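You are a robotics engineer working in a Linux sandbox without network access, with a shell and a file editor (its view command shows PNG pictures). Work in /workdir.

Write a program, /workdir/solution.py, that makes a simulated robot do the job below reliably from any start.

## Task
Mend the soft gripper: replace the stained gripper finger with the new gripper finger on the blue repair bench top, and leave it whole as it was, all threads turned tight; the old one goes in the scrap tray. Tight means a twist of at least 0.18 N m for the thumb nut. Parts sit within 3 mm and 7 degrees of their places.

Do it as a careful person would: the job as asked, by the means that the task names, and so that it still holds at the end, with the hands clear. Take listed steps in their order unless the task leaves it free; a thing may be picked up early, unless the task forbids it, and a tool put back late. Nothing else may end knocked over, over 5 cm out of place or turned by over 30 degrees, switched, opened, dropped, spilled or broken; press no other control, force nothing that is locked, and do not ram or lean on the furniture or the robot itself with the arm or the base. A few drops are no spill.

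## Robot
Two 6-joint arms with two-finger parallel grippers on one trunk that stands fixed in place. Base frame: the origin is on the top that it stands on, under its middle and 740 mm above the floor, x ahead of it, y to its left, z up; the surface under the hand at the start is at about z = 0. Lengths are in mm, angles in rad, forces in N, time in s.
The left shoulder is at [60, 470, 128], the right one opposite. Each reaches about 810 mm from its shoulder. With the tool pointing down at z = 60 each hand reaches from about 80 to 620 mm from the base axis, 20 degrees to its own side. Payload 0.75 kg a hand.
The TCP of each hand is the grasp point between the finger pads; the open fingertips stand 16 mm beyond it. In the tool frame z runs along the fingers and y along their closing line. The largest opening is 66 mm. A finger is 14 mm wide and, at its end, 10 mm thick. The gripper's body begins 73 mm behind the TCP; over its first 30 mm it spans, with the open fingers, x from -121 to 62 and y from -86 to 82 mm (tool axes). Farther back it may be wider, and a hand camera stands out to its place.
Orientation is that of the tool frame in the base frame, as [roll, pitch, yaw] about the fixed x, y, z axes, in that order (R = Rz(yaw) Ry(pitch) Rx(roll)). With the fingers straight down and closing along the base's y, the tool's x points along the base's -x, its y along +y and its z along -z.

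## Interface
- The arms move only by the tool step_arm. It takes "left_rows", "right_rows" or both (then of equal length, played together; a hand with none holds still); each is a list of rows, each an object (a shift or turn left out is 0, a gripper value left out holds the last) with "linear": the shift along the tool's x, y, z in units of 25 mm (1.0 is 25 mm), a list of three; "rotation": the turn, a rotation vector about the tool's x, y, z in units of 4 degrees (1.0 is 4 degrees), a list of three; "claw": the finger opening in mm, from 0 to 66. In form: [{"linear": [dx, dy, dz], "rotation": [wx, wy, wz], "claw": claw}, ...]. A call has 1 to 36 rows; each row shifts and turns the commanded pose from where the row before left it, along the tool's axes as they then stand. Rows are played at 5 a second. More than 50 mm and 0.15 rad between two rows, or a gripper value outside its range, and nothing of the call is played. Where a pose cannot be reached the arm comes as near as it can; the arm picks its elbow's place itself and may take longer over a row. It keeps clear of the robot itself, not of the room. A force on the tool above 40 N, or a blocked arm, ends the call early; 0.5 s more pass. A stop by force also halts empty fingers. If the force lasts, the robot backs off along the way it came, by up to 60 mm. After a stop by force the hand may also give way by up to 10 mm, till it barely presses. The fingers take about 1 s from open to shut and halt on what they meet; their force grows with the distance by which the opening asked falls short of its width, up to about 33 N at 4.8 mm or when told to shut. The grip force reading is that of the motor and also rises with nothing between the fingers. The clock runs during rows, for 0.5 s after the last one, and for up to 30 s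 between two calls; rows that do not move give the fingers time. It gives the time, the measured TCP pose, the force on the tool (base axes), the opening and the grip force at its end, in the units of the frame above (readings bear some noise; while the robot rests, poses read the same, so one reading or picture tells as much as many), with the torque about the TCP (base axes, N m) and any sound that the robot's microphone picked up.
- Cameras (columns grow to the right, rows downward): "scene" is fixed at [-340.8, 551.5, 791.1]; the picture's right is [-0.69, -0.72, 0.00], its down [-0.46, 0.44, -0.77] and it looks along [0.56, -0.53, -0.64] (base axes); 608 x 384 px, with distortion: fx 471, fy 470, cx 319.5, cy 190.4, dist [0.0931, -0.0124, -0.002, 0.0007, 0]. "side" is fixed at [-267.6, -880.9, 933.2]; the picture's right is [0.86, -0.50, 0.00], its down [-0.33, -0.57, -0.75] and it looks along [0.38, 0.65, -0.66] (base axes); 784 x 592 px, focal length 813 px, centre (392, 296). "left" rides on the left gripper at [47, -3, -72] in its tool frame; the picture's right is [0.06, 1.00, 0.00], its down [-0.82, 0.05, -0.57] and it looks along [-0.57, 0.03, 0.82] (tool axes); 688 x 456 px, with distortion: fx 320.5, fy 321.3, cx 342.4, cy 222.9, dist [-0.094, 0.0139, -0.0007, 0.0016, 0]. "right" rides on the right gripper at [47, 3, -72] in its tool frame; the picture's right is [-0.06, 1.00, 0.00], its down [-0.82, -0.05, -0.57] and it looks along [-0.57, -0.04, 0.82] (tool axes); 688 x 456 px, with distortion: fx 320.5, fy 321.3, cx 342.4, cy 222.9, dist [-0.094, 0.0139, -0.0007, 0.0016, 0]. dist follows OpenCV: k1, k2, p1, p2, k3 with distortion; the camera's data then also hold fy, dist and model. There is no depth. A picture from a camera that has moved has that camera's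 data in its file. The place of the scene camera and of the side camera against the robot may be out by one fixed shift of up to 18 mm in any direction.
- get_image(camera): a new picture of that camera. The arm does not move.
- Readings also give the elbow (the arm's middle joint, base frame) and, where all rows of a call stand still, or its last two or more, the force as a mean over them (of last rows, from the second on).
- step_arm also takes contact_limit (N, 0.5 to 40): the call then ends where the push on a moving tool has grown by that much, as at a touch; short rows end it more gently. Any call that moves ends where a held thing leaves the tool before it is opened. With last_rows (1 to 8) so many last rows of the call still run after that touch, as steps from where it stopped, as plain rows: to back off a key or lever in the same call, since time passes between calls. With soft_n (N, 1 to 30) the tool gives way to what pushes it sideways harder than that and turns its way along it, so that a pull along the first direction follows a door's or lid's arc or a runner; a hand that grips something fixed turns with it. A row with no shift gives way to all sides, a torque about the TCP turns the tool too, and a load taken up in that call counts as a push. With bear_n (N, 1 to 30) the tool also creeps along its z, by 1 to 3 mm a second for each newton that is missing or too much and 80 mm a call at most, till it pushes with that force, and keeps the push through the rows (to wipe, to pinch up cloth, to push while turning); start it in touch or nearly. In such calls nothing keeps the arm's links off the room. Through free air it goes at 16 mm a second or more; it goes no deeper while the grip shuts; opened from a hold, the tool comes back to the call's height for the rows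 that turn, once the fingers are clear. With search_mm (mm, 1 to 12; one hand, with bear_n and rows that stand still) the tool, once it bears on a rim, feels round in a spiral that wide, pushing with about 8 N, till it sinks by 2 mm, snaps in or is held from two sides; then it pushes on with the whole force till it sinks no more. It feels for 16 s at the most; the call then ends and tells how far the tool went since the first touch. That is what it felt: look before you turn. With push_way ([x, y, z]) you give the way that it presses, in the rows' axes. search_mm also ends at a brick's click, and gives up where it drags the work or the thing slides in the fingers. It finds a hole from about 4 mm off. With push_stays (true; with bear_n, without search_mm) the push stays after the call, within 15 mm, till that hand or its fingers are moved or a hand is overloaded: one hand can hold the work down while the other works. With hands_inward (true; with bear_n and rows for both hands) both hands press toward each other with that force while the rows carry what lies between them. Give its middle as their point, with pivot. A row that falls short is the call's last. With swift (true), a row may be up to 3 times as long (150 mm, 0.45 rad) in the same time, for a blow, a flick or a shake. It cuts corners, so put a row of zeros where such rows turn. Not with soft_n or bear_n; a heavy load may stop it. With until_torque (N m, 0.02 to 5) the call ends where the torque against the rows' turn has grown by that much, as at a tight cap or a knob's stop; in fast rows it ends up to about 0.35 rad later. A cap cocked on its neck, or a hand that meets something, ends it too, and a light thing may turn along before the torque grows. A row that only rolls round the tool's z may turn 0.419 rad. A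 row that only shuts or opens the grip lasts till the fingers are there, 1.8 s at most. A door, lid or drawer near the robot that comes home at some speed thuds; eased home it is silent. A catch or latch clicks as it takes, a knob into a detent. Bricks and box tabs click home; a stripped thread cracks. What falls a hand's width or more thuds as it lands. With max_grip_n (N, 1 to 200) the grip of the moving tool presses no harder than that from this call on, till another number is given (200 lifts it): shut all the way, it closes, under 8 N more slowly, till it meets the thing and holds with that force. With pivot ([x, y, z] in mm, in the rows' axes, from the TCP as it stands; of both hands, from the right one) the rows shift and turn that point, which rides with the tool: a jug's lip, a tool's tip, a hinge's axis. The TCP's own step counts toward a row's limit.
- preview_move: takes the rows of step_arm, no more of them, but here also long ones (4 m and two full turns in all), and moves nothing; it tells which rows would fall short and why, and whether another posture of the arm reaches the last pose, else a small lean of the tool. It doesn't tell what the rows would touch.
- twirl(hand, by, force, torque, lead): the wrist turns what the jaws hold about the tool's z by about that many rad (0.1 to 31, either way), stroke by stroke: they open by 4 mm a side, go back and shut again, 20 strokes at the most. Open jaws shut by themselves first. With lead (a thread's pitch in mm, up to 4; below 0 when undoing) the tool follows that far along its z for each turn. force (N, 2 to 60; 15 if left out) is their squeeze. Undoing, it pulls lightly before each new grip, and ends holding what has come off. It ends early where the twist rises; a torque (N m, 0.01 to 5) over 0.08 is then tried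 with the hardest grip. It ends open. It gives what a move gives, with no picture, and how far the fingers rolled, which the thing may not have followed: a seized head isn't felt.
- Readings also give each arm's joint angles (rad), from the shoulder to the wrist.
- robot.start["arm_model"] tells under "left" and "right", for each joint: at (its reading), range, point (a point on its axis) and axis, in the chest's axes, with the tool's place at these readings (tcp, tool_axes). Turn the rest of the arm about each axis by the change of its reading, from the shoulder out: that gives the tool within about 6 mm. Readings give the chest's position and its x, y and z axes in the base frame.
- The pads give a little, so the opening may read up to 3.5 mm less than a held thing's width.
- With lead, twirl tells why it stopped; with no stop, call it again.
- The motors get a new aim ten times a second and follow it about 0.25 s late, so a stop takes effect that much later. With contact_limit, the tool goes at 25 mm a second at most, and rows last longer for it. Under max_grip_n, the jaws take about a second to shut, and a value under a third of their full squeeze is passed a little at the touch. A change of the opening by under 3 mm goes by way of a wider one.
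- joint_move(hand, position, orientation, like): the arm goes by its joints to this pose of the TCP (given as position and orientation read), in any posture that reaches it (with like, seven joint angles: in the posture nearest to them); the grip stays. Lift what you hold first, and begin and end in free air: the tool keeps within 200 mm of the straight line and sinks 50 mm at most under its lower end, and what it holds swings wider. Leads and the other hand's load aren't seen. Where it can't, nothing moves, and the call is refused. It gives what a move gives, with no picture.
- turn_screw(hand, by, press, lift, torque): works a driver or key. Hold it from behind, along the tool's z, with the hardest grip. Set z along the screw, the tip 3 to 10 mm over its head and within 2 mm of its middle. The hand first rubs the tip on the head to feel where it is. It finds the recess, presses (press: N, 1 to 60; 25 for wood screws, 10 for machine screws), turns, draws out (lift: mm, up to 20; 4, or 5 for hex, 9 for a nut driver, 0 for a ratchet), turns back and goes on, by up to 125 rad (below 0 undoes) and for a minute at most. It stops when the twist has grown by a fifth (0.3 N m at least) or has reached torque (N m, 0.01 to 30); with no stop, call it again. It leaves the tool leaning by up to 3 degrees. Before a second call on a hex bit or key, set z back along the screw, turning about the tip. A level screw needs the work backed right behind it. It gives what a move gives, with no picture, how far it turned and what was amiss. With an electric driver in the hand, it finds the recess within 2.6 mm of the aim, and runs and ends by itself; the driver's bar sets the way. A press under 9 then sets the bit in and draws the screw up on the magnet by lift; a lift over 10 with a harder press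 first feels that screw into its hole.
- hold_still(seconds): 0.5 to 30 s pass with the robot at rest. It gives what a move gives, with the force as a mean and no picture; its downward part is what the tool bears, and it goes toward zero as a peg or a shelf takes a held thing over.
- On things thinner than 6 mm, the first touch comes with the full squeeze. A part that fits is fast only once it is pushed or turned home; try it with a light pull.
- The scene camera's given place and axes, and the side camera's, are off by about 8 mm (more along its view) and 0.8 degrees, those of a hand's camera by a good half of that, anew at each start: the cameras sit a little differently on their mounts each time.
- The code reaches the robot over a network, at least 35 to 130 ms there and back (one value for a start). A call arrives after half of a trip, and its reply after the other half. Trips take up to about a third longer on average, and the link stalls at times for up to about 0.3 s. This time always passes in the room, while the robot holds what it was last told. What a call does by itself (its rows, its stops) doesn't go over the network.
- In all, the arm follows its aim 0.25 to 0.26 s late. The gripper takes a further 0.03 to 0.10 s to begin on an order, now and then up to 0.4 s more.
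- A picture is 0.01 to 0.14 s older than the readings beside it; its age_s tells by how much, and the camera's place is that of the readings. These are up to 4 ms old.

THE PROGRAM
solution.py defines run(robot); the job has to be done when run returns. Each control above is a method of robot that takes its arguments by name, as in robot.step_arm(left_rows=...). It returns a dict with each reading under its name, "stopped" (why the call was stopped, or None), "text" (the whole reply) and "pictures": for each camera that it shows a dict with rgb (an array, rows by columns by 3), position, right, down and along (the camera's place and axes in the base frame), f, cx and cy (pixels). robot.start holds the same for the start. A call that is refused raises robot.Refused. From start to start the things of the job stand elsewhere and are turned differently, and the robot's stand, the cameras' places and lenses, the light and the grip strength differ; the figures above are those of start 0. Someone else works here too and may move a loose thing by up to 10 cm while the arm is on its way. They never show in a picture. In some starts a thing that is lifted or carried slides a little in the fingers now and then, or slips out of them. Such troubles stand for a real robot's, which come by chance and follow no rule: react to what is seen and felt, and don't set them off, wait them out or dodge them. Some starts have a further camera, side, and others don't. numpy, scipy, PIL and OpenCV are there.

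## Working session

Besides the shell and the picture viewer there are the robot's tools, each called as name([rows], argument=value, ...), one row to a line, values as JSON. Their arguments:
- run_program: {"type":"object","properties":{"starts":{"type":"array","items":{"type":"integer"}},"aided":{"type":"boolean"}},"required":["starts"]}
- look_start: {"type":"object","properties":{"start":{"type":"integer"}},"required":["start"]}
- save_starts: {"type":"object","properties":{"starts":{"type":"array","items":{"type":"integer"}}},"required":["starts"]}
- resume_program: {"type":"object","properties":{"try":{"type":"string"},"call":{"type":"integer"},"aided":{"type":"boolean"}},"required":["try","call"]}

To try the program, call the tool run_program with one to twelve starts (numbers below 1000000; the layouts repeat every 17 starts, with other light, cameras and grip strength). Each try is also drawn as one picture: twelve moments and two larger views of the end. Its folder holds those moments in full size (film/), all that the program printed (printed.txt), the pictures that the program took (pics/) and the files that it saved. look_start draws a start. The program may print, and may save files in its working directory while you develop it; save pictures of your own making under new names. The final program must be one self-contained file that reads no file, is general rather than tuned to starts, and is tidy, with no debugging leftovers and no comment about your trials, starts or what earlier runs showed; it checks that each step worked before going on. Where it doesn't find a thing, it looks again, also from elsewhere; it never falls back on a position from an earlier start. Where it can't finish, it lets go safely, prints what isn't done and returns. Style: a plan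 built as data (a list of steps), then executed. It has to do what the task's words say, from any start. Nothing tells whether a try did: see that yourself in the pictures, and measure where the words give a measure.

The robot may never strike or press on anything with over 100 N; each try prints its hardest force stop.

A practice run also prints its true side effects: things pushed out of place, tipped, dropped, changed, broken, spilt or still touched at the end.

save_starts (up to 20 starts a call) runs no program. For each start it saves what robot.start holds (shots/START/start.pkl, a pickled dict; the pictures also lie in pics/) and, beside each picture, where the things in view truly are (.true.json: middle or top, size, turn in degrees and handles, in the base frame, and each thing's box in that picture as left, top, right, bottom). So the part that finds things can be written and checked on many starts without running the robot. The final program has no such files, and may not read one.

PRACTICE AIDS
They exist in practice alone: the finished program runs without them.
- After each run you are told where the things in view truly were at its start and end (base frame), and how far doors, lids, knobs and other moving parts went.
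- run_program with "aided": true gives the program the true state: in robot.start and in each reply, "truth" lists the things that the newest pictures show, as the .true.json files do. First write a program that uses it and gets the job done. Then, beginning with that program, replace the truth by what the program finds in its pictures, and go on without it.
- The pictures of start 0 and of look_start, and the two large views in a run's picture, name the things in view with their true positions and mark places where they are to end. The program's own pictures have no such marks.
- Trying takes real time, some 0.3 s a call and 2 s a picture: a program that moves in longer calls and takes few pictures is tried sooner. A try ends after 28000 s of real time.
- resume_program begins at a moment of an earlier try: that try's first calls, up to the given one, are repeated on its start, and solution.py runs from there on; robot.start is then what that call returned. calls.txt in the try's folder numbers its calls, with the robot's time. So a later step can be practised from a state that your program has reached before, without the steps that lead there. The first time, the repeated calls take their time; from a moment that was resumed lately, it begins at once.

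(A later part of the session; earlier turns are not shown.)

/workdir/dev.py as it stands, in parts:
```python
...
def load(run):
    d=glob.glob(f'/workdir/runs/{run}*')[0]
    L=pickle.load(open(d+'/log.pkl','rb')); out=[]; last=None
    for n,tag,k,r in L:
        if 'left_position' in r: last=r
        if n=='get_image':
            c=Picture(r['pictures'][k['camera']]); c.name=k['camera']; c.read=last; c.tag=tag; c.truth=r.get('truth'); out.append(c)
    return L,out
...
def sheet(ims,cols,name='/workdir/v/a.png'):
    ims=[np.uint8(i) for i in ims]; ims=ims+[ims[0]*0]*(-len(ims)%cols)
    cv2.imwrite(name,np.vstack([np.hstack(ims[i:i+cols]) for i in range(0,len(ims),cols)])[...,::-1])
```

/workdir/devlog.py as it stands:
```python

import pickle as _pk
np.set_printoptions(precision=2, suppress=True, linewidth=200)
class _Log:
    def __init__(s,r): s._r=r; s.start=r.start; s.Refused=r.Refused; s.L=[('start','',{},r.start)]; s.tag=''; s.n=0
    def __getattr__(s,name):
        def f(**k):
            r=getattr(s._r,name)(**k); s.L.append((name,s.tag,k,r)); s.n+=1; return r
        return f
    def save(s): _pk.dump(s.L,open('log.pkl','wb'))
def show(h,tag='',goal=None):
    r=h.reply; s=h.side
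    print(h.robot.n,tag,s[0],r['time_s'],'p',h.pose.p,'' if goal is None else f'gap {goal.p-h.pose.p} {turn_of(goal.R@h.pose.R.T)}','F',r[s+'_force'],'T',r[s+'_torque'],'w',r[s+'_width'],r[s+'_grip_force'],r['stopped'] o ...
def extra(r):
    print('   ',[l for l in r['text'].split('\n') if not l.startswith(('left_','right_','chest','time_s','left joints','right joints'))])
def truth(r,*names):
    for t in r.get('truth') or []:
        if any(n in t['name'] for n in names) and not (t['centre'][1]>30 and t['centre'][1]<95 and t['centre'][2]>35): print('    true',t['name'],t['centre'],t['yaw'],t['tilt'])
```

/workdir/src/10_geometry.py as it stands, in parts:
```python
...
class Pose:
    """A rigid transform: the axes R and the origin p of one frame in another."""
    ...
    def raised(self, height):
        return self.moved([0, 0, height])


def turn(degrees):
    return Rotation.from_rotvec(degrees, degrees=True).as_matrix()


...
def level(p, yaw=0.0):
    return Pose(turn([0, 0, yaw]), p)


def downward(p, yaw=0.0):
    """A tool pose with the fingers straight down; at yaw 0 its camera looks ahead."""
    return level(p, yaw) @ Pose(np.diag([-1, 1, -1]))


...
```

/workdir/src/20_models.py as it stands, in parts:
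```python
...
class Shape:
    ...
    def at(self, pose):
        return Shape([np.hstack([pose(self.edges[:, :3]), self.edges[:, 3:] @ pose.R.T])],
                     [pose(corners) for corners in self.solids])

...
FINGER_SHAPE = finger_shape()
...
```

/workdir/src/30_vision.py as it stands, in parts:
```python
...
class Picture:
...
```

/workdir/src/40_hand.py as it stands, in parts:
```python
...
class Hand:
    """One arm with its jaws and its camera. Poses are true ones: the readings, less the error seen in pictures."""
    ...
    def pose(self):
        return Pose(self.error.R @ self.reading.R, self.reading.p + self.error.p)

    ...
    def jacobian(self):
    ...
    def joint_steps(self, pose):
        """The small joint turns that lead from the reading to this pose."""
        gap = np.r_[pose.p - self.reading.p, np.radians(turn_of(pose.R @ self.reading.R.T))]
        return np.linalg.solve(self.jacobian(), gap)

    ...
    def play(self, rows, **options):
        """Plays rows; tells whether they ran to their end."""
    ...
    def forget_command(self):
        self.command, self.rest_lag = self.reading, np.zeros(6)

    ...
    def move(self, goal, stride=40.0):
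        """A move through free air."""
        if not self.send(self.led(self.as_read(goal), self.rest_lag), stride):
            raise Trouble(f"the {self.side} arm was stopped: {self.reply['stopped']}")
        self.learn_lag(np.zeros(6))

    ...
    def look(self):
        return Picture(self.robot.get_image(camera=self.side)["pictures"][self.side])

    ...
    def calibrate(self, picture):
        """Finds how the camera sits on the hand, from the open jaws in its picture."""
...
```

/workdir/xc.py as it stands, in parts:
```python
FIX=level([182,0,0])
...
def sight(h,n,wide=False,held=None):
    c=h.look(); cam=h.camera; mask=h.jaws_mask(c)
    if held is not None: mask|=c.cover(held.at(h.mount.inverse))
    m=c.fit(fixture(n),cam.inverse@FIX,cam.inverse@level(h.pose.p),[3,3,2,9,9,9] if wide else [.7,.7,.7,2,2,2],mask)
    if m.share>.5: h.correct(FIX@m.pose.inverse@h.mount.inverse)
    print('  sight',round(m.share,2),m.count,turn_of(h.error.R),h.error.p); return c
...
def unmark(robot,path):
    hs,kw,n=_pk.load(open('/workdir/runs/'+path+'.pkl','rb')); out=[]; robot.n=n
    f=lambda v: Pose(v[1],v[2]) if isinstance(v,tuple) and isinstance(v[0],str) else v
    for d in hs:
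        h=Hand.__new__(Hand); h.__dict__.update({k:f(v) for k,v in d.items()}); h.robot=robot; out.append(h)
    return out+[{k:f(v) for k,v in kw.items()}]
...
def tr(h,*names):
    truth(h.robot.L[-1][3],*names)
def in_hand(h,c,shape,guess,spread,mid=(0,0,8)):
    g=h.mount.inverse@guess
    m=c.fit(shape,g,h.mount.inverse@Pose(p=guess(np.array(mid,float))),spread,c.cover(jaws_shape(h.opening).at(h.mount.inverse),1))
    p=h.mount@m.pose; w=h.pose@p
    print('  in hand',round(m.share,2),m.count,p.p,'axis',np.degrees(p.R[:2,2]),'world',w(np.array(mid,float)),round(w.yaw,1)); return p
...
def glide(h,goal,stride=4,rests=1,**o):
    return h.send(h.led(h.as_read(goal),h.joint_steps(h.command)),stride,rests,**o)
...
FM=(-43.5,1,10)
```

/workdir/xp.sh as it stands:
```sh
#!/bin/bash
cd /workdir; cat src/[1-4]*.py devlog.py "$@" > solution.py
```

View /workdir/runs/008_start0/film.png

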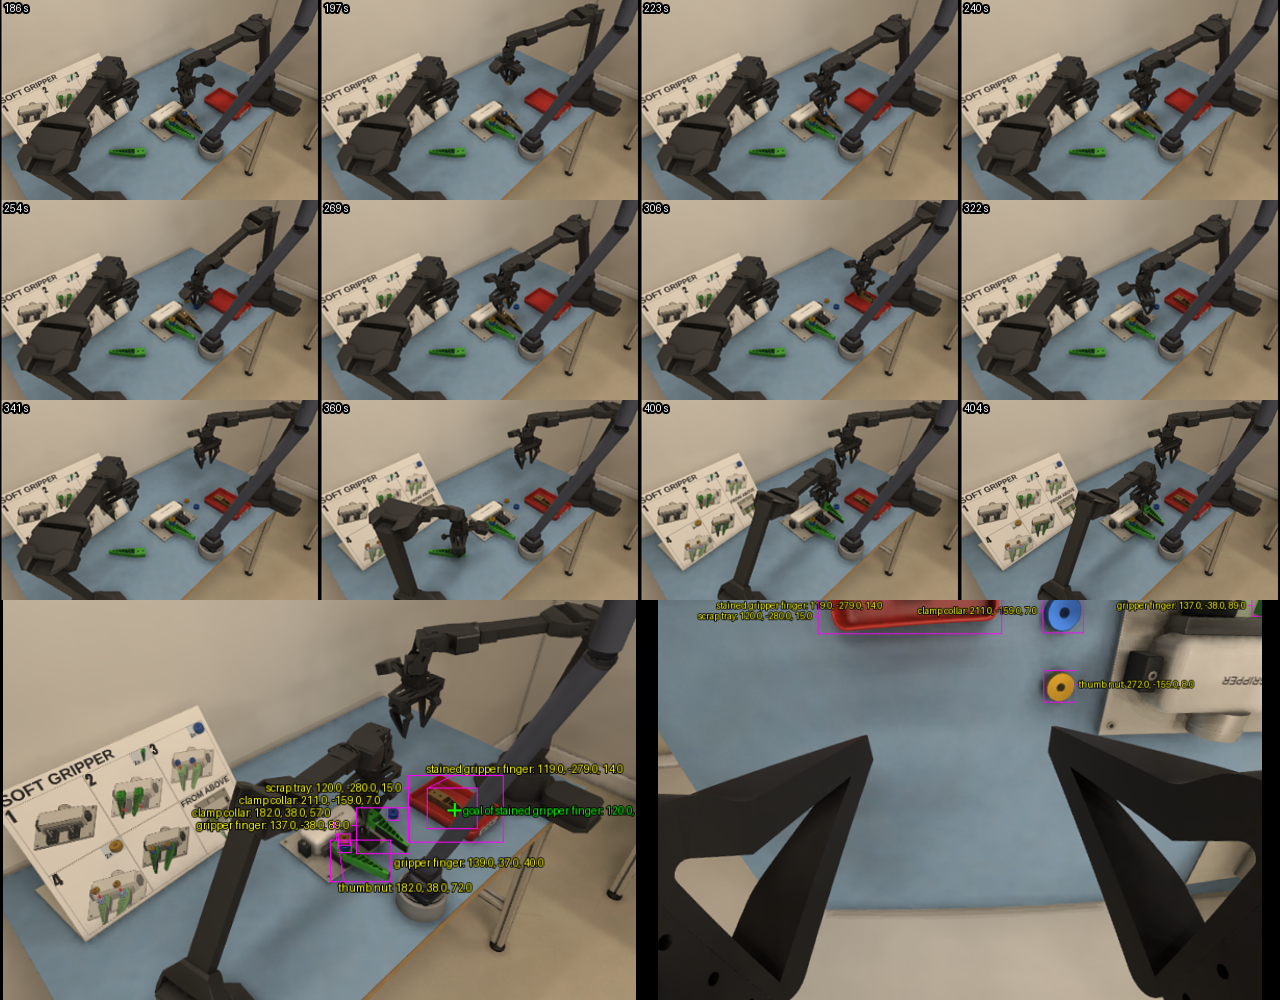

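```bash
cd /workdir && cat > t13.py <<'EOF'
from dev import *
import sys
L=pickle.load(open(glob.glob(f'runs/{sys.argv[1]}*')[0]+'/log.pkl','rb')); st=pickle.load(open('shots/0/start.pkl','rb')) if len(sys.argv)>2 else L[0][3]
class Rb: start=st
H={h:Hand(Rb,h) for h in('left','right')}; prev={}
if len(sys.argv)>2:
    hs,kw,n=pickle.load(open('runs/'+sys.argv[2]+'.pkl','rb'))
    for d in hs: H[d['side']].command=Pose(*d['command'][1:]); H[d['side']].reply=d['reply']
for i,(n,tag,k,r) in enumerate(L):
    if n!='step_arm': continue
    h=H['left' if 'left_rows' in k else 'right']; c0=h.command
    for row in k[h.side+'_rows']: h.command=h.command@Pose(turn(np.array(row.get('rotation',[0,0,0]))*4),np.array(row.get('linear',[0,0,0]))*25)
    q0=h.joints; h.reply=r
    J=h.jacobian(); J[:3]/=1000
    tau=-J.T@np.r_[h.force,r[h.side+'_torque']]
    print(i,h.side[0],len(k[h.side+'_rows']),'dq',np.round(np.delete(h.joints-q0,2)*1000).astype(int).clip(-99,99),'lag',(h.joint_steps(h.command)*1000).round(0),'tau',tau)
EOF
python3 t13.py 008 007_start0/bare;  python3 t13.py 007 006_start0/off
```

```text
1 l 11 dq [ 99  99 -99  -5 -26  99] lag [ 3.  9. -6.  4.  1.  3.] tau [-0.03 -0.15 -1.07 -0.1  -0.69 -0.01]
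3 l 29 dq [-99 -99  99   0 -99 -99] lag [-1.  0. -1. -4.  5. -5.] tau [ 0.03 -0.17  0.69 -0.01  0.63 -0.01]
5 l 3 dq [ -4  -2   4   0   0 -14] lag [ 3.  0. -2. -4.  4. 10.] tau [-0.11  0.06  1.07 -0.07  0.59  0.02]
6 l 9 dq [ 58  99  99  -2 -99  70] lag [ 7. 14. -0. -3.  1.  4.] tau [-0.07  0.44  0.64 -0.11  0.05 -0.02]
8 l 7 dq [  4  68  37   0 -93   5] lag [ 3. 14.  3. -4.  1.  2.] tau [0.04 0.49 0.62 0.06 0.01 0.01]
9 l 4 dq [ -2  33  28   0 -63  -2] lag [ 2. 14. -0. -5.  5.  2.] tau [-0.07  0.4   0.18 -0.04 -0.2   0.02]
10 l 3 dq [  0  28  10   0 -36   0] lag [ 2. 13.  3. -8.  3.  4.] tau [-0.16  0.68  0.8  -0.07  0.08  0.02]
11 l 3 dq [ 0  0  2 -2 -2  4] lag [ 0. 15. -1. -5.  5.  0.] tau [ 0.    1.42  0.85 -0.03 -0.26 -0.01]
12 l 10 dq [  5 -99 -99  -2  99   1] lag [-0. -8. -8. -0.  4. -3.] tau [ 0.05 -0.65 -0.56  0.02  0.19  0.05]
14 l 29 dq [ 99  99 -99   7  99  99] lag [ 1.  8. -7.  6.  1.  1.] tau [-0.17 -0.17 -1.34 -0.06 -1.16  0.02]
16 l 3 dq [  5   2 -14   0  14   3] lag [ -2.  10. -11.   6.   7.   2.] tau [ 0.24 -0.72 -1.55  0.09 -1.03 -0.02]
17 l 6 dq [ -2  12   9   0 -21   4] lag [-5.  4.  9.  9. -7. -0.] tau [ 0.48  0.45  0.16  0.24 -0.16  0.02]
18 l 5 dq [ -1   0  33   0 -32   0] lag [-5.  2. 10. 12. -7. -3.] tau [-0.14  0.62  0.44 -0.    0.01 -0.  ]
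19 l 3 dq [ -4   2  14   7 -14  -2] lag [-4. -0. 12.  7. -8. -2.] tau [-0.02  0.19  0.15  0.04 -0.04 -0.  ]
20 l 2 dq [  0   0  13   0 -14   0] lag [-2. -0. 11.  1. -7.  0.] tau [ 0.07  0.54  0.53  0.01  0.13 -0.03]
21 l 2 dq [  0   0  17   0 -15  -2] lag [-0.  2.  4. -3. -3.  2.] tau [-0.09  0.84  0.88 -0.05  0.31  0.01]
22 l 2 dq [  0  -2  10 -10 -13   4] lag [ 2.  5. -3.  3.  1.  3.] tau [ 0.07  0.24  0.    0.01 -0.16  0.  ]
24 l 3 dq [ 14   2 -80 -16  95   3] lag [ -1. -18.  -8.   3.   2.  -1.] tau [-0.14 -1.12 -0.73 -0.05  0.    0.03]
25 l 2 dq [  0  -9  14  -2 -30   0] lag [ -2. -27.  11.   3.  -8.   0.] tau [-0.13 -0.13  1.79 -0.02  1.71  0.04]
26 l 4 dq [  0  -9  33   0 -28   0] lag [ -2. -27.  13.   2. -10.   1.] tau [0.   0.01 1.69 0.01 1.5  0.01]
27 l 4 dq [  0  -2  21   0 -21   0] lag [ -3. -22.   7.   2.  -6.   1.] tau [ 0.01 -0.16  1.    0.    0.99 -0.02]
28 l 3 dq [-3 -1  4 -1 -9  4] lag [ -1. -17.  11.   3.  -8.  -1.] tau [ 0.16  0.12  1.32  0.06  1.11 -0.02]
29 l 4 dq [  0   0  26   0 -20   0] lag [-0. -9. -1.  4.  1. -4.] tau [-0.06  0.43  1.19  0.05  0.76  0.01]
30 l 3 dq [ 0  0  2  0 -9 -5] lag [ 1.  3. -7.  6.  8. -3.] tau [ 0.32 -0.45  0.32  0.14  0.46 -0.02]
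32 l 3 dq [  3   0 -89   0  99   1] lag [  0.  -5. -19.   4.  13.   4.] tau [ 0.27 -0.69 -0.86  0.1  -0.39  0.01]
33 l 4 dq [  0   0   5  -2 -17   9] lag [-0. -2. -2.  5. -0. -1.] tau [0.19 0.29 0.54 0.07 0.28 0.01]
34 l 6 dq [  0   0  33   0 -33   0] lag [-1.  2. -1.  6.  1. -4.] tau [-0.29 -0.13  0.1  -0.1   0.08 -0.02]
35 l 4 dq [  0   0  14   0 -13  -7] lag [-2.  7.  1.  8. -2. -2.] tau [-0.12  0.78  0.3   0.01 -0.23  0.01]
36 l 4 dq [  0   1  16   0 -17   0] lag [-2. 14. -5.  9.  2.  1.] tau [-0.18  0.37  0.1  -0.04 -0.19 -0.01]
37 l 4 dq [ 0 16  1  2 -9  7] lag [-4.  7. -4. 12.  6. -2.] tau [-0.06 -0.68 -1.07  0.02 -0.57 -0.02]
38 l 2 dq [-2  0  4  7 -3 -3] lag [-3.  1.  6.  6. -2. -2.] tau [-0.19  0.65  0.63 -0.01  0.16 -0.01]
2 r 32 dq [  0 -19 -28   4  50  99] lag [ -4. -21.   5.  15. -18.  -6.] tau [-0.05 -0.62  0.24  0.02  0.48  0.  ]
3 r 8 dq [-99 -99  99   1 -99 -99] lag [ -5. -11.  15.  12. -21.  -8.] tau [-0.16 -0.19  1.27  0.01  0.9   0.02]
4 r 9 dq [ -2  91  99  -8 -99  13] lag [ -1.  15.  10.   9. -21.  -7.] tau [ 0.15  0.01  0.22 -0.01  0.07 -0.04]
6 r 13 dq [  2  73  38  -9 -90   8] lag [ -2.  25.  10.  13. -24.  -6.] tau [ 0.31  4.8   1.57  0.11 -1.11 -0.  ]
8 r 3 dq [ 0  0  0 -4 -2  4] lag [ -2.  24.  11.  14. -24.  -8.] tau [ 0.21  0.02 -0.47  0.01 -0.28 -0.02]
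10 r 7 dq [ -4 -99 -99  21  99 -25] lag [ -4. -11.  -1.  14.  -9. -11.] tau [-0.2  -0.84 -0.35 -0.1   0.28 -0.01]
12 r 21 dq [ 99  99 -99   2  99  99] lag [-1.  7. -5. 14. -9. -5.] tau [ 0.26 -0.29 -1.25  0.1  -0.73  0.02]
14 r 16 dq [  0  49  55  -2 -92   7] lag [ -2.   5.  17.  11. -23.  -3.] tau [-0.04  0.58  0.5  -0.04  0.01 -0.05]
15 r 11 dq [  0 -12  13  -7 -12   3] lag [ -1. -18.  14.  17. -21.  -4.] tau [ 0.23 -0.36  1.74  0.11  1.37  0.04]
16 r 8 dq [ 0  0 -8 11  3 -2] lag [ -5. -18.   1.  17. -15.  -9.] tau [-0.18 -0.73 -0.18 -0.04  0.21 -0.  ]
17 r 12 dq [-2 -2 10 -7 -7  4] lag [ -4.  -4.  14.  15. -15.  -9.] tau [-0.32  0.15  0.79 -0.2   0.49 -0.03]
19 r 11 dq [ -3  33  33  14 -59  -9] lag [ -4.   5.  19.  17. -23. -13.] tau [0.01 1.01 1.01 0.04 0.19 0.01]
20 r 3 dq [ 0  0  4  2 -7  0] lag [ -5.   7.  12.  16. -16. -13.] tau [-0.04  2.78  2.07  0.03  0.15 -0.02]
22 r 22 dq [  0 -34 -80   1  99   0] lag [ -2. -26.   7.  15. -17. -12.] tau [ 0.45 -1.44 -0.94  0.21  0.06 -0.  ]
24 r 12 dq [ 10 -21 -25 -17  51 -99] lag [ -3. -20.   4.  14. -16. -12.] tau [ 0.11 -1.11 -0.66 -0.03  0.09 -0.04]
25 r 12 dq [-99 -99  99  -2 -99 -99] lag [ -9.  -8.  12.  14. -18. -16.] tau [-0.32  0.22  1.49 -0.2   0.82 -0.01]
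26 r 9 dq [ -9  96  99  -3 -99   0] lag [ -4.  17.   8.  10. -20.  -7.] tau [-0.03  0.79  0.84 -0.06  0.08 -0.02]
28 r 15 dq [-14  84  39   5 -93 -12] lag [ -1.  31.   7.  16. -23. -16.] tau [ 0.01  4.88  1.97  0.01 -0.96 -0.01]
29 r 3 dq [ 0  0  0  2 -2 -3] lag [ -0.  31.   6.  15. -21. -13.] tau [-0.06  0.03  0.51  0.01  0.25  0.01]
31 r 7 dq [ 16 -99 -99   3  99  -9] lag [-0. -9. -3. 10. -6. -5.] tau [ 0.33 -0.51 -0.26  0.23  0.23 -0.01]
33 r 3 dq [ 2 -1 -1 -2  0  2] lag [-3. -8. -3. 13. -6. -9.] tau [-0.22 -0.35  0.08 -0.21  0.3  -0.01]
34 r 21 dq [ 99  99 -99   9  99  99] lag [ -1.   9.  -4.  12. -11.   1.] tau [ 0.22 -0.41 -1.31  0.08 -0.72 -0.  ]
36 r 4 dq [  0  47  72  -9 -99  10] lag [ -4.   7.  13.  11. -19.  -3.] tau [-0.15  0.66  0.55 -0.1   0.04 -0.03]
37 r 6 dq [ -8   9  14  -5 -13   7] lag [ -1.   9.   9.  11. -16.  -4.] tau [ 0.37  0.61  0.51  0.14  0.05 -0.03]
38 r 15 dq [ 7 -5 -6  2  2 -1] lag [  0. -12.  -7.  16.  -8.  -9.] tau [-0.03 -0.37  0.62  0.06  0.59  0.01]
39 r 16 dq [-2  2  9  0  5 -2] lag [ -4.   9.   5.  17. -12.  -9.] tau [-0.27  0.46  0.79 -0.08  0.28  0.  ]
40 r 16 dq [  0  -2 -16   2  -7  -2] lag [ -2. -14.  -3.  15. -14.  -4.] tau [ 0.08 -0.33  0.31  0.06  0.28 -0.04]
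42 r 23 dq [  2  42  74  -6 -99   7] lag [  2.  14.   4.  13. -10.  -8.] tau [ 0.19  0.41  0.33  0.06  0.   -0.02]
44 r 3 dq [ 1  0  0 -3 -2  4] lag [  0.  13.   4.  15. -11. -11.] tau [ 0.22  2.19  1.07  0.02 -0.17  0.04]
46 r 25 dq [  0 -54 -98   2  99  -2] lag [ -1. -19.  -8.  16.  -9. -13.] tau [-0.1  -1.43 -0.65 -0.07  0.29 -0.  ]
48 r 3 dq [  0 -32 -66   5  99 -11] lag [ -3.  -9. -17.  15.  -1. -10.] tau [ 0.11 -1.77 -1.17  0.1   0.08  0.  ]
49 r 12 dq [-99 -99  99   0 -99 -99] lag [-16.  -1.  18.  15. -17. -22.] tau [-0.25  0.04  1.21 -0.13  0.8   0.03]
51 r 9 dq [-26  99  99  -2 -99  -9] lag [ -1.  21.  14.   7. -26.  -6.] tau [-0.13  0.27  0.45 -0.15  0.   -0.05]
52 r 11 dq [ 12  99  62 -23 -99  32] lag [ -1.  30.   7.  13. -23. -10.] tau [ 0.02  1.36  1.56 -0.13 -0.1   0.04]
53 r 3 dq [2 0 0 0 0 1] lag [ -3.  30.   7.  16. -22. -14.] tau [ 0.09 -0.01 -0.35  0.   -0.23 -0.02]
54 r 7 dq [ -2 -99 -99  20  99 -24] lag [ -3.   9.  -6.  13. -16. -11.] tau [-0.03 -0.53 -0.65  0.05  0.18  0.04]
56 r 3 dq [ 0 -2  0  0  0  0] lag [ -4.  12.  -6.  13. -15. -10.] tau [ 0.02 -0.31 -0.39  0.07  0.06  0.02]
57 r 12 dq [ 99  99 -99   1  98  99] lag [ -1.  11. -11.  18.  -6.  -7.] tau [-0.04 -0.62 -1.43  0.02 -0.71  0.03]
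59 r 15 dq [  0  35  51   6 -84 -99] lag [ -1.   6.   7.  14. -13.  -8.] tau [-0.17  0.53  0.33 -0.1  -0.01 -0.02]
61 r 15 dq [ 24   0  19  -2  -4 -99] lag [ -1.  -4.   6.  14. -14. -14.] tau [-0.21  0.05  0.69 -0.08  0.43 -0.01]
63 r 36 dq [-26  -4 -10   5   9  99] lag [ -2.   5. -10.  13.  -8.  -1.] tau [-0.14  0.32 -0.11 -0.05 -0.3   0.  ]
64 r 3 dq [ 0  0  0 -2  0 10] lag [-1.  5. -9. 15. -8. -3.] tau [-0.04 -0.55 -0.83 -0.04 -0.35  0.  ]
66 r 15 dq [-99 -99  99   0  99 -99] lag [ -7.  -0.  11.   7.  -8. -10.] tau [-0.04  0.01  1.31 -0.02  0.96 -0.01]
```

```bash
cd /workdir && cat > e8.py <<'EOF'
def main(robot):
    L,R,kw=unmark(robot,'008_start0/near'); hp=kw['hp']
    def rep(tag):
        w=L.pose@hp; r=L.reply
        print(robot.n,tag,r['time_s'],'hole',w.p-[182,-38,0],'yaw',round(w.yaw,1),'tilt',np.degrees(w.R[:2,2]),'F',r['left_force'],r.get('left_mean force'),r['stopped'] or '')
    for dx,dy,dw in ((0,0,0),(2,0,0),(0,-2,3),(-2,2,-5)):
        print('=== offset',dx,dy,dw)
        T=lambda z: level([182+dx,-38+dy,z],dw)@hp.inverse
        glide(L,T(105),15); glide(L,T(92)); glide(L,T(84)); glide(L,T(78)); rep('above')
        glide(L,T(66),2,2); rep('push')
        if (L.pose@hp).p[2]>69:
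            L.play([{}]*3,bear_n=8,search_mm=4); L.forget_command(); rep('search'); extra(L.reply)
        z=(L.pose@hp).p[2]
        if z<69:
            w=L.pose@hp; T=lambda z: level([182,-38,z],dw)@hp.inverse
            if z>50: glide(L,T(45),5,2); rep('slide')
            glide(L,T(28),3,2); rep('seat')
            if (L.pose@hp).p[2]>32:
                L.play([{}]*3,bear_n=8); L.forget_command(); rep('bear'); extra(L.reply)
            c=sight(L,0,held=FINGER_SHAPE.at(hp)); tr(L,'gripper finger'); hp=in_hand(L,c,FINGER_SHAPE,hp,[2,2,2,2,1,2],FM); rep('seen')
        glide(L,L.pose.raised(15),5); rep('lift');glide(L,L.pose.raised(110-(L.pose@hp).p[2]),8); rep('out')
        c=sight(L,0,held=FINGER_SHAPE.at(hp)); hp=in_hand(L,c,FINGER_SHAPE,hp,[2,2,2,2,1,2],FM)
EOF
./xp.sh xc.py e8.py
```

```text
(no output)
```

resume_program(try="008_start0", call=178, aided=true)

```text
start 0: the program ran to its end; ended at 515 s after 43 calls; force stops 0; side effects: grip right is still touched; picture: runs/009_start0/film.png
truly, at the start (base frame, mm): gripper finger middle [139.0, 37.0, 40.0], turned 90.0 degrees; gripper finger middle [216.0, 254.0, 10.0], turned 141.0 degrees; clamp collar middle [182.0, 38.0, 57.0], turned -90.0 degrees; clamp collar middle [182.0, -38.0, 57.0], turned -90.0 degrees; thumb nut middle [182.0, 38.0, 72.0], turned -90.0 degrees; thumb nut middle [182.0, -38.0, 72.0], turned -90.0 degrees; stained gripper finger middle [138.0, -37.0, 40.0], turned -90.0 degrees; grip scrap top [120.0, -280.0, 4.0], turned -90.0 degrees; scrap tray middle [120.0, -280.0, 15.0], turned -90.0 degrees; leaflet middle [486.0, 320.0, 133.0], turned -84.0 degrees
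truly, at the end (base frame, mm): gripper finger middle [139.0, 37.0, 40.0], turned 90.0 degrees; gripper finger middle [149.0, -29.0, 114.0], turned -95.0 degrees; clamp collar middle [182.0, 38.0, 57.0], turned -90.0 degrees; clamp collar middle [211.0, -159.0, 7.0], turned 0.0 degrees; thumb nut middle [182.0, 38.0, 72.0], turned -90.0 degrees; thumb nut middle [272.0, -155.0, 8.0], turned -160.0 degrees; stained gripper finger middle [119.0, -279.0, 14.0], turned -91.0 degrees; grip scrap top [120.0, -280.0, 4.0], turned -90.0 degrees; scrap tray middle [120.0, -280.0, 15.0], turned -90.0 degrees
  0.9  36.82] yaw -0.5 tilt [0.07 0.16] F [0.6, 0.5, -2.4] None 
200 out 457.2 hole [ -0.13   0.81 102.95] yaw -0.2 tilt [ 0.48 -0.87] F [0.7, -1.6, -2.8] None 
  sight 0.85 107 [-2.56 -0.59  0.78] [-6.07 -7.68  0.49]
  in hand 0.8 79 [ 5.14  0.02 18.1 ] axis [-0.14 -0.17] world [138.37 -35.45 112.76] -0.3
=== offset 0 -2 3
205 above 464.7 hole [ 0.37 -2.64 84.47] yaw 3.1 tilt [-0.07  0.49] F [-1.7, 5.7, -2.3] None 
206 push 468.6 hole [ 0.29 -2.67 71.97] yaw 3.0 tilt [-0.15  0.94] F [0.4, 0.4, 10.3] [0.03, 0.34, 8.39] 
207 search 477.4 hole [ 0.19  0.49 30.65] yaw 2.6 tilt [-0.48  1.5 ] F [-0.9, 1.8, -2.0] [0.78, -2.27, 5.83] stopped in row 3 (left hand): it sank and bears again, or is held from two sides; the commanded pose is now the measured one
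    ['the left tool went since the first touch: [-0.4, 3.0, -41.2]', 'stopped in row 3 (left hand): it sank and bears again, or is held from two sides; the commanded pose is now the measured one']
208 seat 478.7 hole [ 0.22  0.55 31.16] yaw 2.8 tilt [-0.25  0.59] F [-1.0, 4.2, -0.1] [-0.95, 4.32, -0.44] 
  sight 0.74 89 [-3.06 -0.21  0.88] [-6.4  -8.04 -0.25]
    true gripper finger [138.0, -40.0, 41.0] -87.0 1
    true stained gripper finger [119.0, -279.0, 14.0] -91.0 0
  in hand 0.76 80 [ 4.69 -0.13 18.04] axis [-1.13 -0.03] world [138.93 -39.14  41.39] 3.0
209 seen 478.7 hole [ 0.23 -0.1  30.52] yaw 3.0 tilt [1.1  1.27] F [-1.0, 4.2, -0.1] [-0.95, 4.32, -0.44] 
210 lift 481.4 hole [ 0.1  -0.22 37.42] yaw 3.0 tilt [1.19 0.7 ] F [-0.3, 0.1, -2.6] None 
211 out 485.0 hole [ -0.33   0.57 100.55] yaw 3.2 tilt [ 1.61 -0.59] F [-0.2, -1.0, -2.1] None 
  sight 0.84 125 [-2.58 -0.7   0.81] [-6.04 -7.7   0.57]
  in hand 0.76 80 [ 4.82 -0.03 18.28] axis [-1.6  -0.15] world [138.85 -38.53 112.27] 3.3
=== offset -2 2 -5
216 above 492.9 hole [-2.51  2.14 82.56] yaw -4.9 tilt [-0.1   0.49] F [1.3, -2.4, 0.4] None 
217 push 496.5 hole [-2.58  0.37 71.65] yaw -4.9 tilt [-0.19  0.73] F [-1.6, 2.4, 0.5] [-0.45, 2.44, 0.31] 
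218 search 510.8 hole [ 9.07  3.66 71.86] yaw -5.3 tilt [-0.05  1.17] F [-2.0, 6.9, 6.1] [0.1, -0.37, 8.72] 
    ['the left tool went since the first touch: [11.5, 4.4, 0.4]']
219 lift 512.6 hole [10.44  6.03 77.97] yaw -5.0 tilt [0.05 0.24] F [-0.2, 3.9, -0.1] None 
220 out 514.9 hole [ 11.01   4.85 105.38] yaw -4.9 tilt [ 0.13 -0.17] F [-0.5, 2.1, -1.9] None 
  sight 0.95 80 [-2.48 -0.69  0.74] [-5.95 -7.91  0.39]
  in hand 0.79 79 [ 5.12 -0.06 18.1 ] axis [-0.11  0.04] world [149.36 -28.32 114.35] -5.3
```

```bash
cd /workdir; cut -c1-400 runs/009_start0/printed.txt | grep -v stained
```

```text
=== offset 0 0 0
182 above 409.3 hole [ 1.12 -1.03 82.94] yaw 0.1 tilt [-0.39  0.55] F [1.3, -4.7, 0.3] None 
183 push 412.9 hole [-0.12 -1.22 74.95] yaw 0.1 tilt [-0.27  0.83] F [0.9, -2.1, 0.8] [0.68, -1.81, 1.15] 
184 search 416.2 hole [ 0.72 -0.28 59.65] yaw -0.0 tilt [-0.39  1.35] F [-0.7, 5.4, -0.2] [-0.03, 0.35, 5.64] stopped in row 3 (left hand): it sank and bears again, or is held from two sides; the commanded pose is now the measured one
    ['the left tool went since the first touch: [0.6, 0.7, -10.2]', 'stopped in row 3 (left hand): it sank and bears again, or is held from two sides; the commanded pose is now the measured one']
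185 slide 418.3 hole [ 0.68  0.43 48.65] yaw 0.1 tilt [-0.27  0.38] F [-1.3, 4.0, -1.1] [-0.42, 3.75, -0.29] 
186 seat 421.5 hole [ 1.22 -0.31 29.86] yaw 0.3 tilt [-0.1  -0.14] F [-1.0, 6.1, 5.6] [-1.06, 4.97, 5.19] 
  sight 0.7 88 [-3.02 -0.17  0.84] [-6.55 -7.92 -0.17]
    true gripper finger [138.0, -38.0, 39.0] -90.0 2
  in hand 0.67 80 [ 4.69 -0.28 18.1 ] axis [-0.96  0.43] world [139.27 -37.47  40.02] 0.3
187 seen 421.5 hole [ 0.8  -0.42 30.15] yaw 0.3 tilt [-0.14  1.07] F [-1.0, 6.1, 5.6] [-1.06, 4.97, 5.19] 
188 lift 424.2 hole [ 0.4   0.87 34.47] yaw 0.0 tilt [0.19 0.56] F [-0.7, 2.7, -2.2] None 
189 out 428.1 hole [ -0.53   0.16 102.8 ] yaw 0.0 tilt [ 0.59 -0.36] F [-1.1, -0.6, -2.1] None 
  sight 0.83 120 [-2.65 -0.77  0.78] [-6.09 -7.44  0.41]
  in hand 0.78 80 [ 4.76 -0.02 18.35] axis [-1.32 -0.19] world [138.62 -36.31 113.36] 0.1
=== offset 2 0 0
194 above 435.6 hole [ 2.89 -0.1  86.26] yaw 0.2 tilt [-0.05  0.87] F [-0.6, 0.7, 0.7] None 
195 push 439.9 hole [ 3.76 -0.57 71.94] yaw 0.2 tilt [-0.28  0.47] F [-1.0, 1.7, 8.9] [-0.15, 2.32, 9.75] 
196 search 449.3 hole [ 1.51  1.47 31.07] yaw 0.8 tilt [-1.35  1.15] F [-1.0, 1.6, -2.2] [0.54, -2.97, 5.87] stopped in row 3 (left hand): it sank and bears again, or is held from two sides; the commanded pose is now the measured one
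    ['the left tool went since the first touch: [-2.7, 2.3, -40.5]', 'stopped in row 3 (left hand): it sank and bears again, or is held from two sides; the commanded pose is now the measured one']
197 seat 450.8 hole [ 1.15  1.34 30.61] yaw 0.3 tilt [-0.56  0.12] F [-1.5, 4.8, 0.0] [-1.29, 5.15, -1.02] 
  sight 0.71 88 [-3.05 -0.24  0.8 ] [-6.54 -8.11 -0.06]
    true gripper finger [138.0, -37.0, 40.0] -90.0 2
  in hand 0.69 80 [ 4.71 -0.19 18.03] axis [-1.17  0.01] world [139.05 -36.53  40.35] 0.1
198 seen 450.8 hole [ 0.58  0.38 30.51] yaw 0.1 tilt [-0.19  0.74] F [-1.5, 4.8, 0.0] [-1.29, 5.15, -1.02] 
199 lift 453.6 hole [ 0.4   0.9  36.82] yaw -0.5 tilt [0.07 0.16] F [0.6, 0.5, -2.4] None 
200 out 457.2 hole [ -0.13   0.81 102.95] yaw -0.2 tilt [ 0.48 -0.87] F [0.7, -1.6, -2.8] None 
  sight 0.85 107 [-2.56 -0.59  0.78] [-6.07 -7.68  0.49]
  in hand 0.8 79 [ 5.14  0.02 18.1 ] axis [-0.14 -0.17] world [138.37 -35.45 112.76] -0.3
=== offset 0 -2 3
205 above 464.7 hole [ 0.37 -2.64 84.47] yaw 3.1 tilt [-0.07  0.49] F [-1.7, 5.7, -2.3] None 
206 push 468.6 hole [ 0.29 -2.67 71.97] yaw 3.0 tilt [-0.15  0.94] F [0.4, 0.4, 10.3] [0.03, 0.34, 8.39] 
207 search 477.4 hole [ 0.19  0.49 30.65] yaw 2.6 tilt [-0.48  1.5 ] F [-0.9, 1.8, -2.0] [0.78, -2.27, 5.83] stopped in row 3 (left hand): it sank and bears again, or is held from two sides; the commanded pose is now the measured one
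    ['the left tool went since the first touch: [-0.4, 3.0, -41.2]', 'stopped in row 3 (left hand): it sank and bears again, or is held from two sides; the commanded pose is now the measured one']
208 seat 478.7 hole [ 0.22  0.55 31.16] yaw 2.8 tilt [-0.25  0.59] F [-1.0, 4.2, -0.1] [-0.95, 4.32, -0.44] 
  sight 0.74 89 [-3.06 -0.21  0.88] [-6.4  -8.04 -0.25]
    true gripper finger [138.0, -40.0, 41.0] -87.0 1
  in hand 0.76 80 [ 4.69 -0.13 18.04] axis [-1.13 -0.03] world [138.93 -39.14  41.39] 3.0
209 seen 478.7 hole [ 0.23 -0.1  30.52] yaw 3.0 tilt [1.1  1.27] F [-1.0, 4.2, -0.1] [-0.95, 4.32, -0.44] 
210 lift 481.4 hole [ 0.1  -0.22 37.42] yaw 3.0 tilt [1.19 0.7 ] F [-0.3, 0.1, -2.6] None 
211 out 485.0 hole [ -0.33   0.57 100.55] yaw 3.2 tilt [ 1.61 -0.59] F [-0.2, -1.0, -2.1] None 
  sight 0.84 125 [-2.58 -0.7   0.81] [-6.04 -7.7   0.57]
  in hand 0.76 80 [ 4.82 -0.03 18.28] axis [-1.6  -0.15] world [138.85 -38.53 112.27] 3.3
=== offset -2 2 -5
216 above 492.9 hole [-2.51  2.14 82.56] yaw -4.9 tilt [-0.1   0.49] F [1.3, -2.4, 0.4] None 
217 push 496.5 hole [-2.58  0.37 71.65] yaw -4.9 tilt [-0.19  0.73] F [-1.6, 2.4, 0.5] [-0.45, 2.44, 0.31] 
218 search 510.8 hole [ 9.07  3.66 71.86] yaw -5.3 tilt [-0.05  1.17] F [-2.0, 6.9, 6.1] [0.1, -0.37, 8.72] 
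    ['the left tool went since the first touch: [11.5, 4.4, 0.4]']
219 lift 512.6 hole [10.44  6.03 77.97] yaw -5.0 tilt [0.05 0.24] F [-0.2, 3.9, -0.1] None 
220 out 514.9 hole [ 11.01   4.85 105.38] yaw -4.9 tilt [ 0.13 -0.17] F [-0.5, 2.1, -1.9] None 
  sight 0.95 80 [-2.48 -0.69  0.74] [-5.95 -7.91  0.39]
  in hand 0.79 79 [ 5.12 -0.06 18.1 ] axis [-0.11  0.04] world [149.36 -28.32 114.35] -5.3
```

```bash
cd /workdir
cat > t14.py <<'EOF'
from dev import *
import json
ims=[]
for s in range(17):
    st=pickle.load(open(f'shots/{s}/start.pkl','rb'))
    row=[]
    for cam in ('left','right'):
        c=Picture(st['pictures'][cam]); ims.append(cv2.resize(c.rgb,(229,152),interpolation=cv2.INTER_AREA))
    print(s,st['left_position'],st['right_position'],st['left_orientation'],st['left_width'])
sheet(ims,6)
EOF
python3 t14.py
```

```text
0 [288.4, 16.0, 238.9] [377.2, -339.5, 264.1] [3.126, -0.007, 3.138] 66.0
1 [288.2, 13.9, 238.4] [293.1, -197.8, 285.7] [3.126, -0.009, 3.136] 66.0
2 [285.5, 39.6, 278.6] [342.3, -238.5, 241.2] [3.129, -0.007, 3.135] 66.0
3 [349.8, 45.5, 238.7] [330.3, -255.8, 241.4] [3.126, -0.009, 3.136] 66.0
4 [346.9, 63.3, 238.8] [309.7, -281.5, 317.0] [3.128, -0.011, 3.136] 65.9
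5 [288.1, 14.5, 239.2] [339.0, -243.0, 240.8] [3.126, -0.007, 3.136] 66.1
6 [286.3, 36.9, 279.3] [427.6, -362.8, 240.3] [3.138, -0.002, 3.136] 66.0
7 [313.5, 161.9, 262.0] [276.1, -85.1, 270.7] [3.129, -0.01, 3.136] 65.9
8 [286.2, 32.9, 238.8] [289.2, -202.4, 287.3] [3.128, -0.009, 3.133] 66.0
9 [333.1, 116.0, 274.9] [266.0, -111.3, 288.5] [3.13, -0.009, 3.135] 66.1
10 [346.9, 61.0, 238.9] [376.4, -291.6, 240.4] [3.128, -0.009, 3.135] 66.1
11 [288.0, 14.6, 239.0] [340.2, -242.1, 241.2] [3.13, -0.009, 3.134] 65.9
12 [288.3, 10.0, 239.1] [278.6, -217.4, 324.7] [3.126, -0.007, 3.135] 66.1
13 [349.8, 46.8, 238.7] [314.4, -276.4, 332.5] [3.128, -0.009, 3.137] 65.9
14 [346.5, 65.9, 238.8] [337.4, -245.2, 271.8] [3.127, -0.009, 3.135] 65.9
15 [331.3, 120.5, 239.4] [328.0, -128.1, 259.8] [3.13, -0.01, 3.136] 66.1
16 [283.1, 53.9, 278.0] [292.0, -199.8, 308.3] [3.128, -0.007, 3.135] 65.9
```

View /workdir/v/a.png

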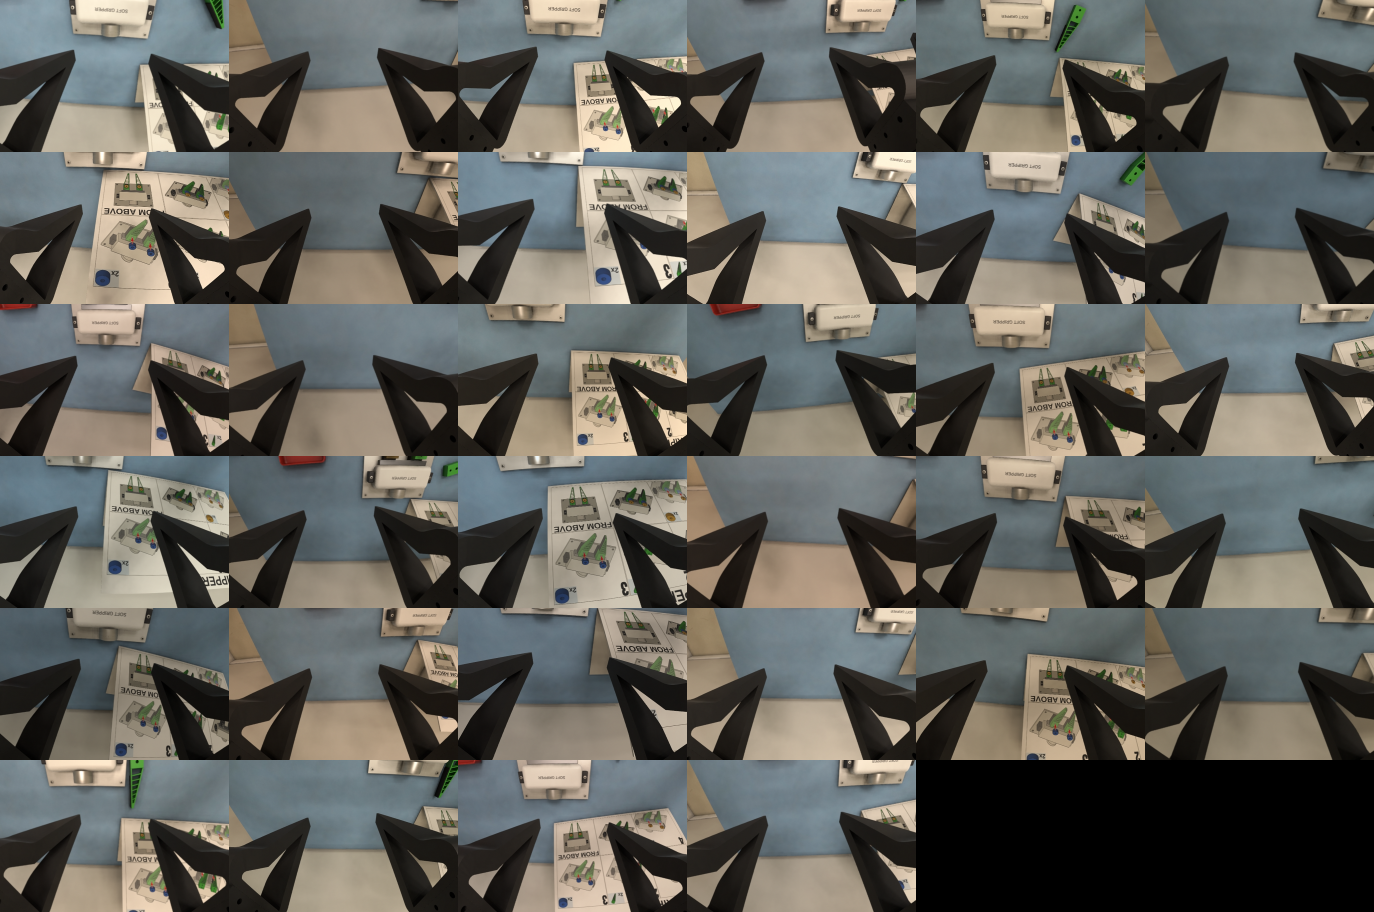

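```bash
cd /workdir && cat > e9.py <<'EOF'
def main(robot):
    global FIX
    L,R=Hand(robot,'left'),Hand(robot,'right')
    for h in(L,R): print(h.calibrate(Picture(robot.start['pictures'][h.side])))
    L.move(downward([130,240,220],0)); L.look()
    R.move(downward([150,-250,200],0)); R.look()
    R.move(downward([170,-20,200],0)); R.look()
    y=[t['centre'][1] for t in robot.L[-1][3]['truth'] if t['name']=='thumb nut']; FIX=level([182,np.mean(y),0])
    R.move(downward(FIX([0,-38,135]),0)); sight(R,3,True)
    R.move(downward(FIX([0,-38,135]),150)); sight(R,3,True)
    R.move(downward(FIX([0,-38,135]),-60)); sight(R,3,True)
    R.move(downward([250,-250,200],0))
    L.move(downward(FIX([0,-38,135]),0)); sight(L,3,True)
    L.move(downward(FIX([0,-38,135]),180)); sight(L,3,True)
EOF
./xp.sh xc.py e9.py
```

```text
(no output)
```

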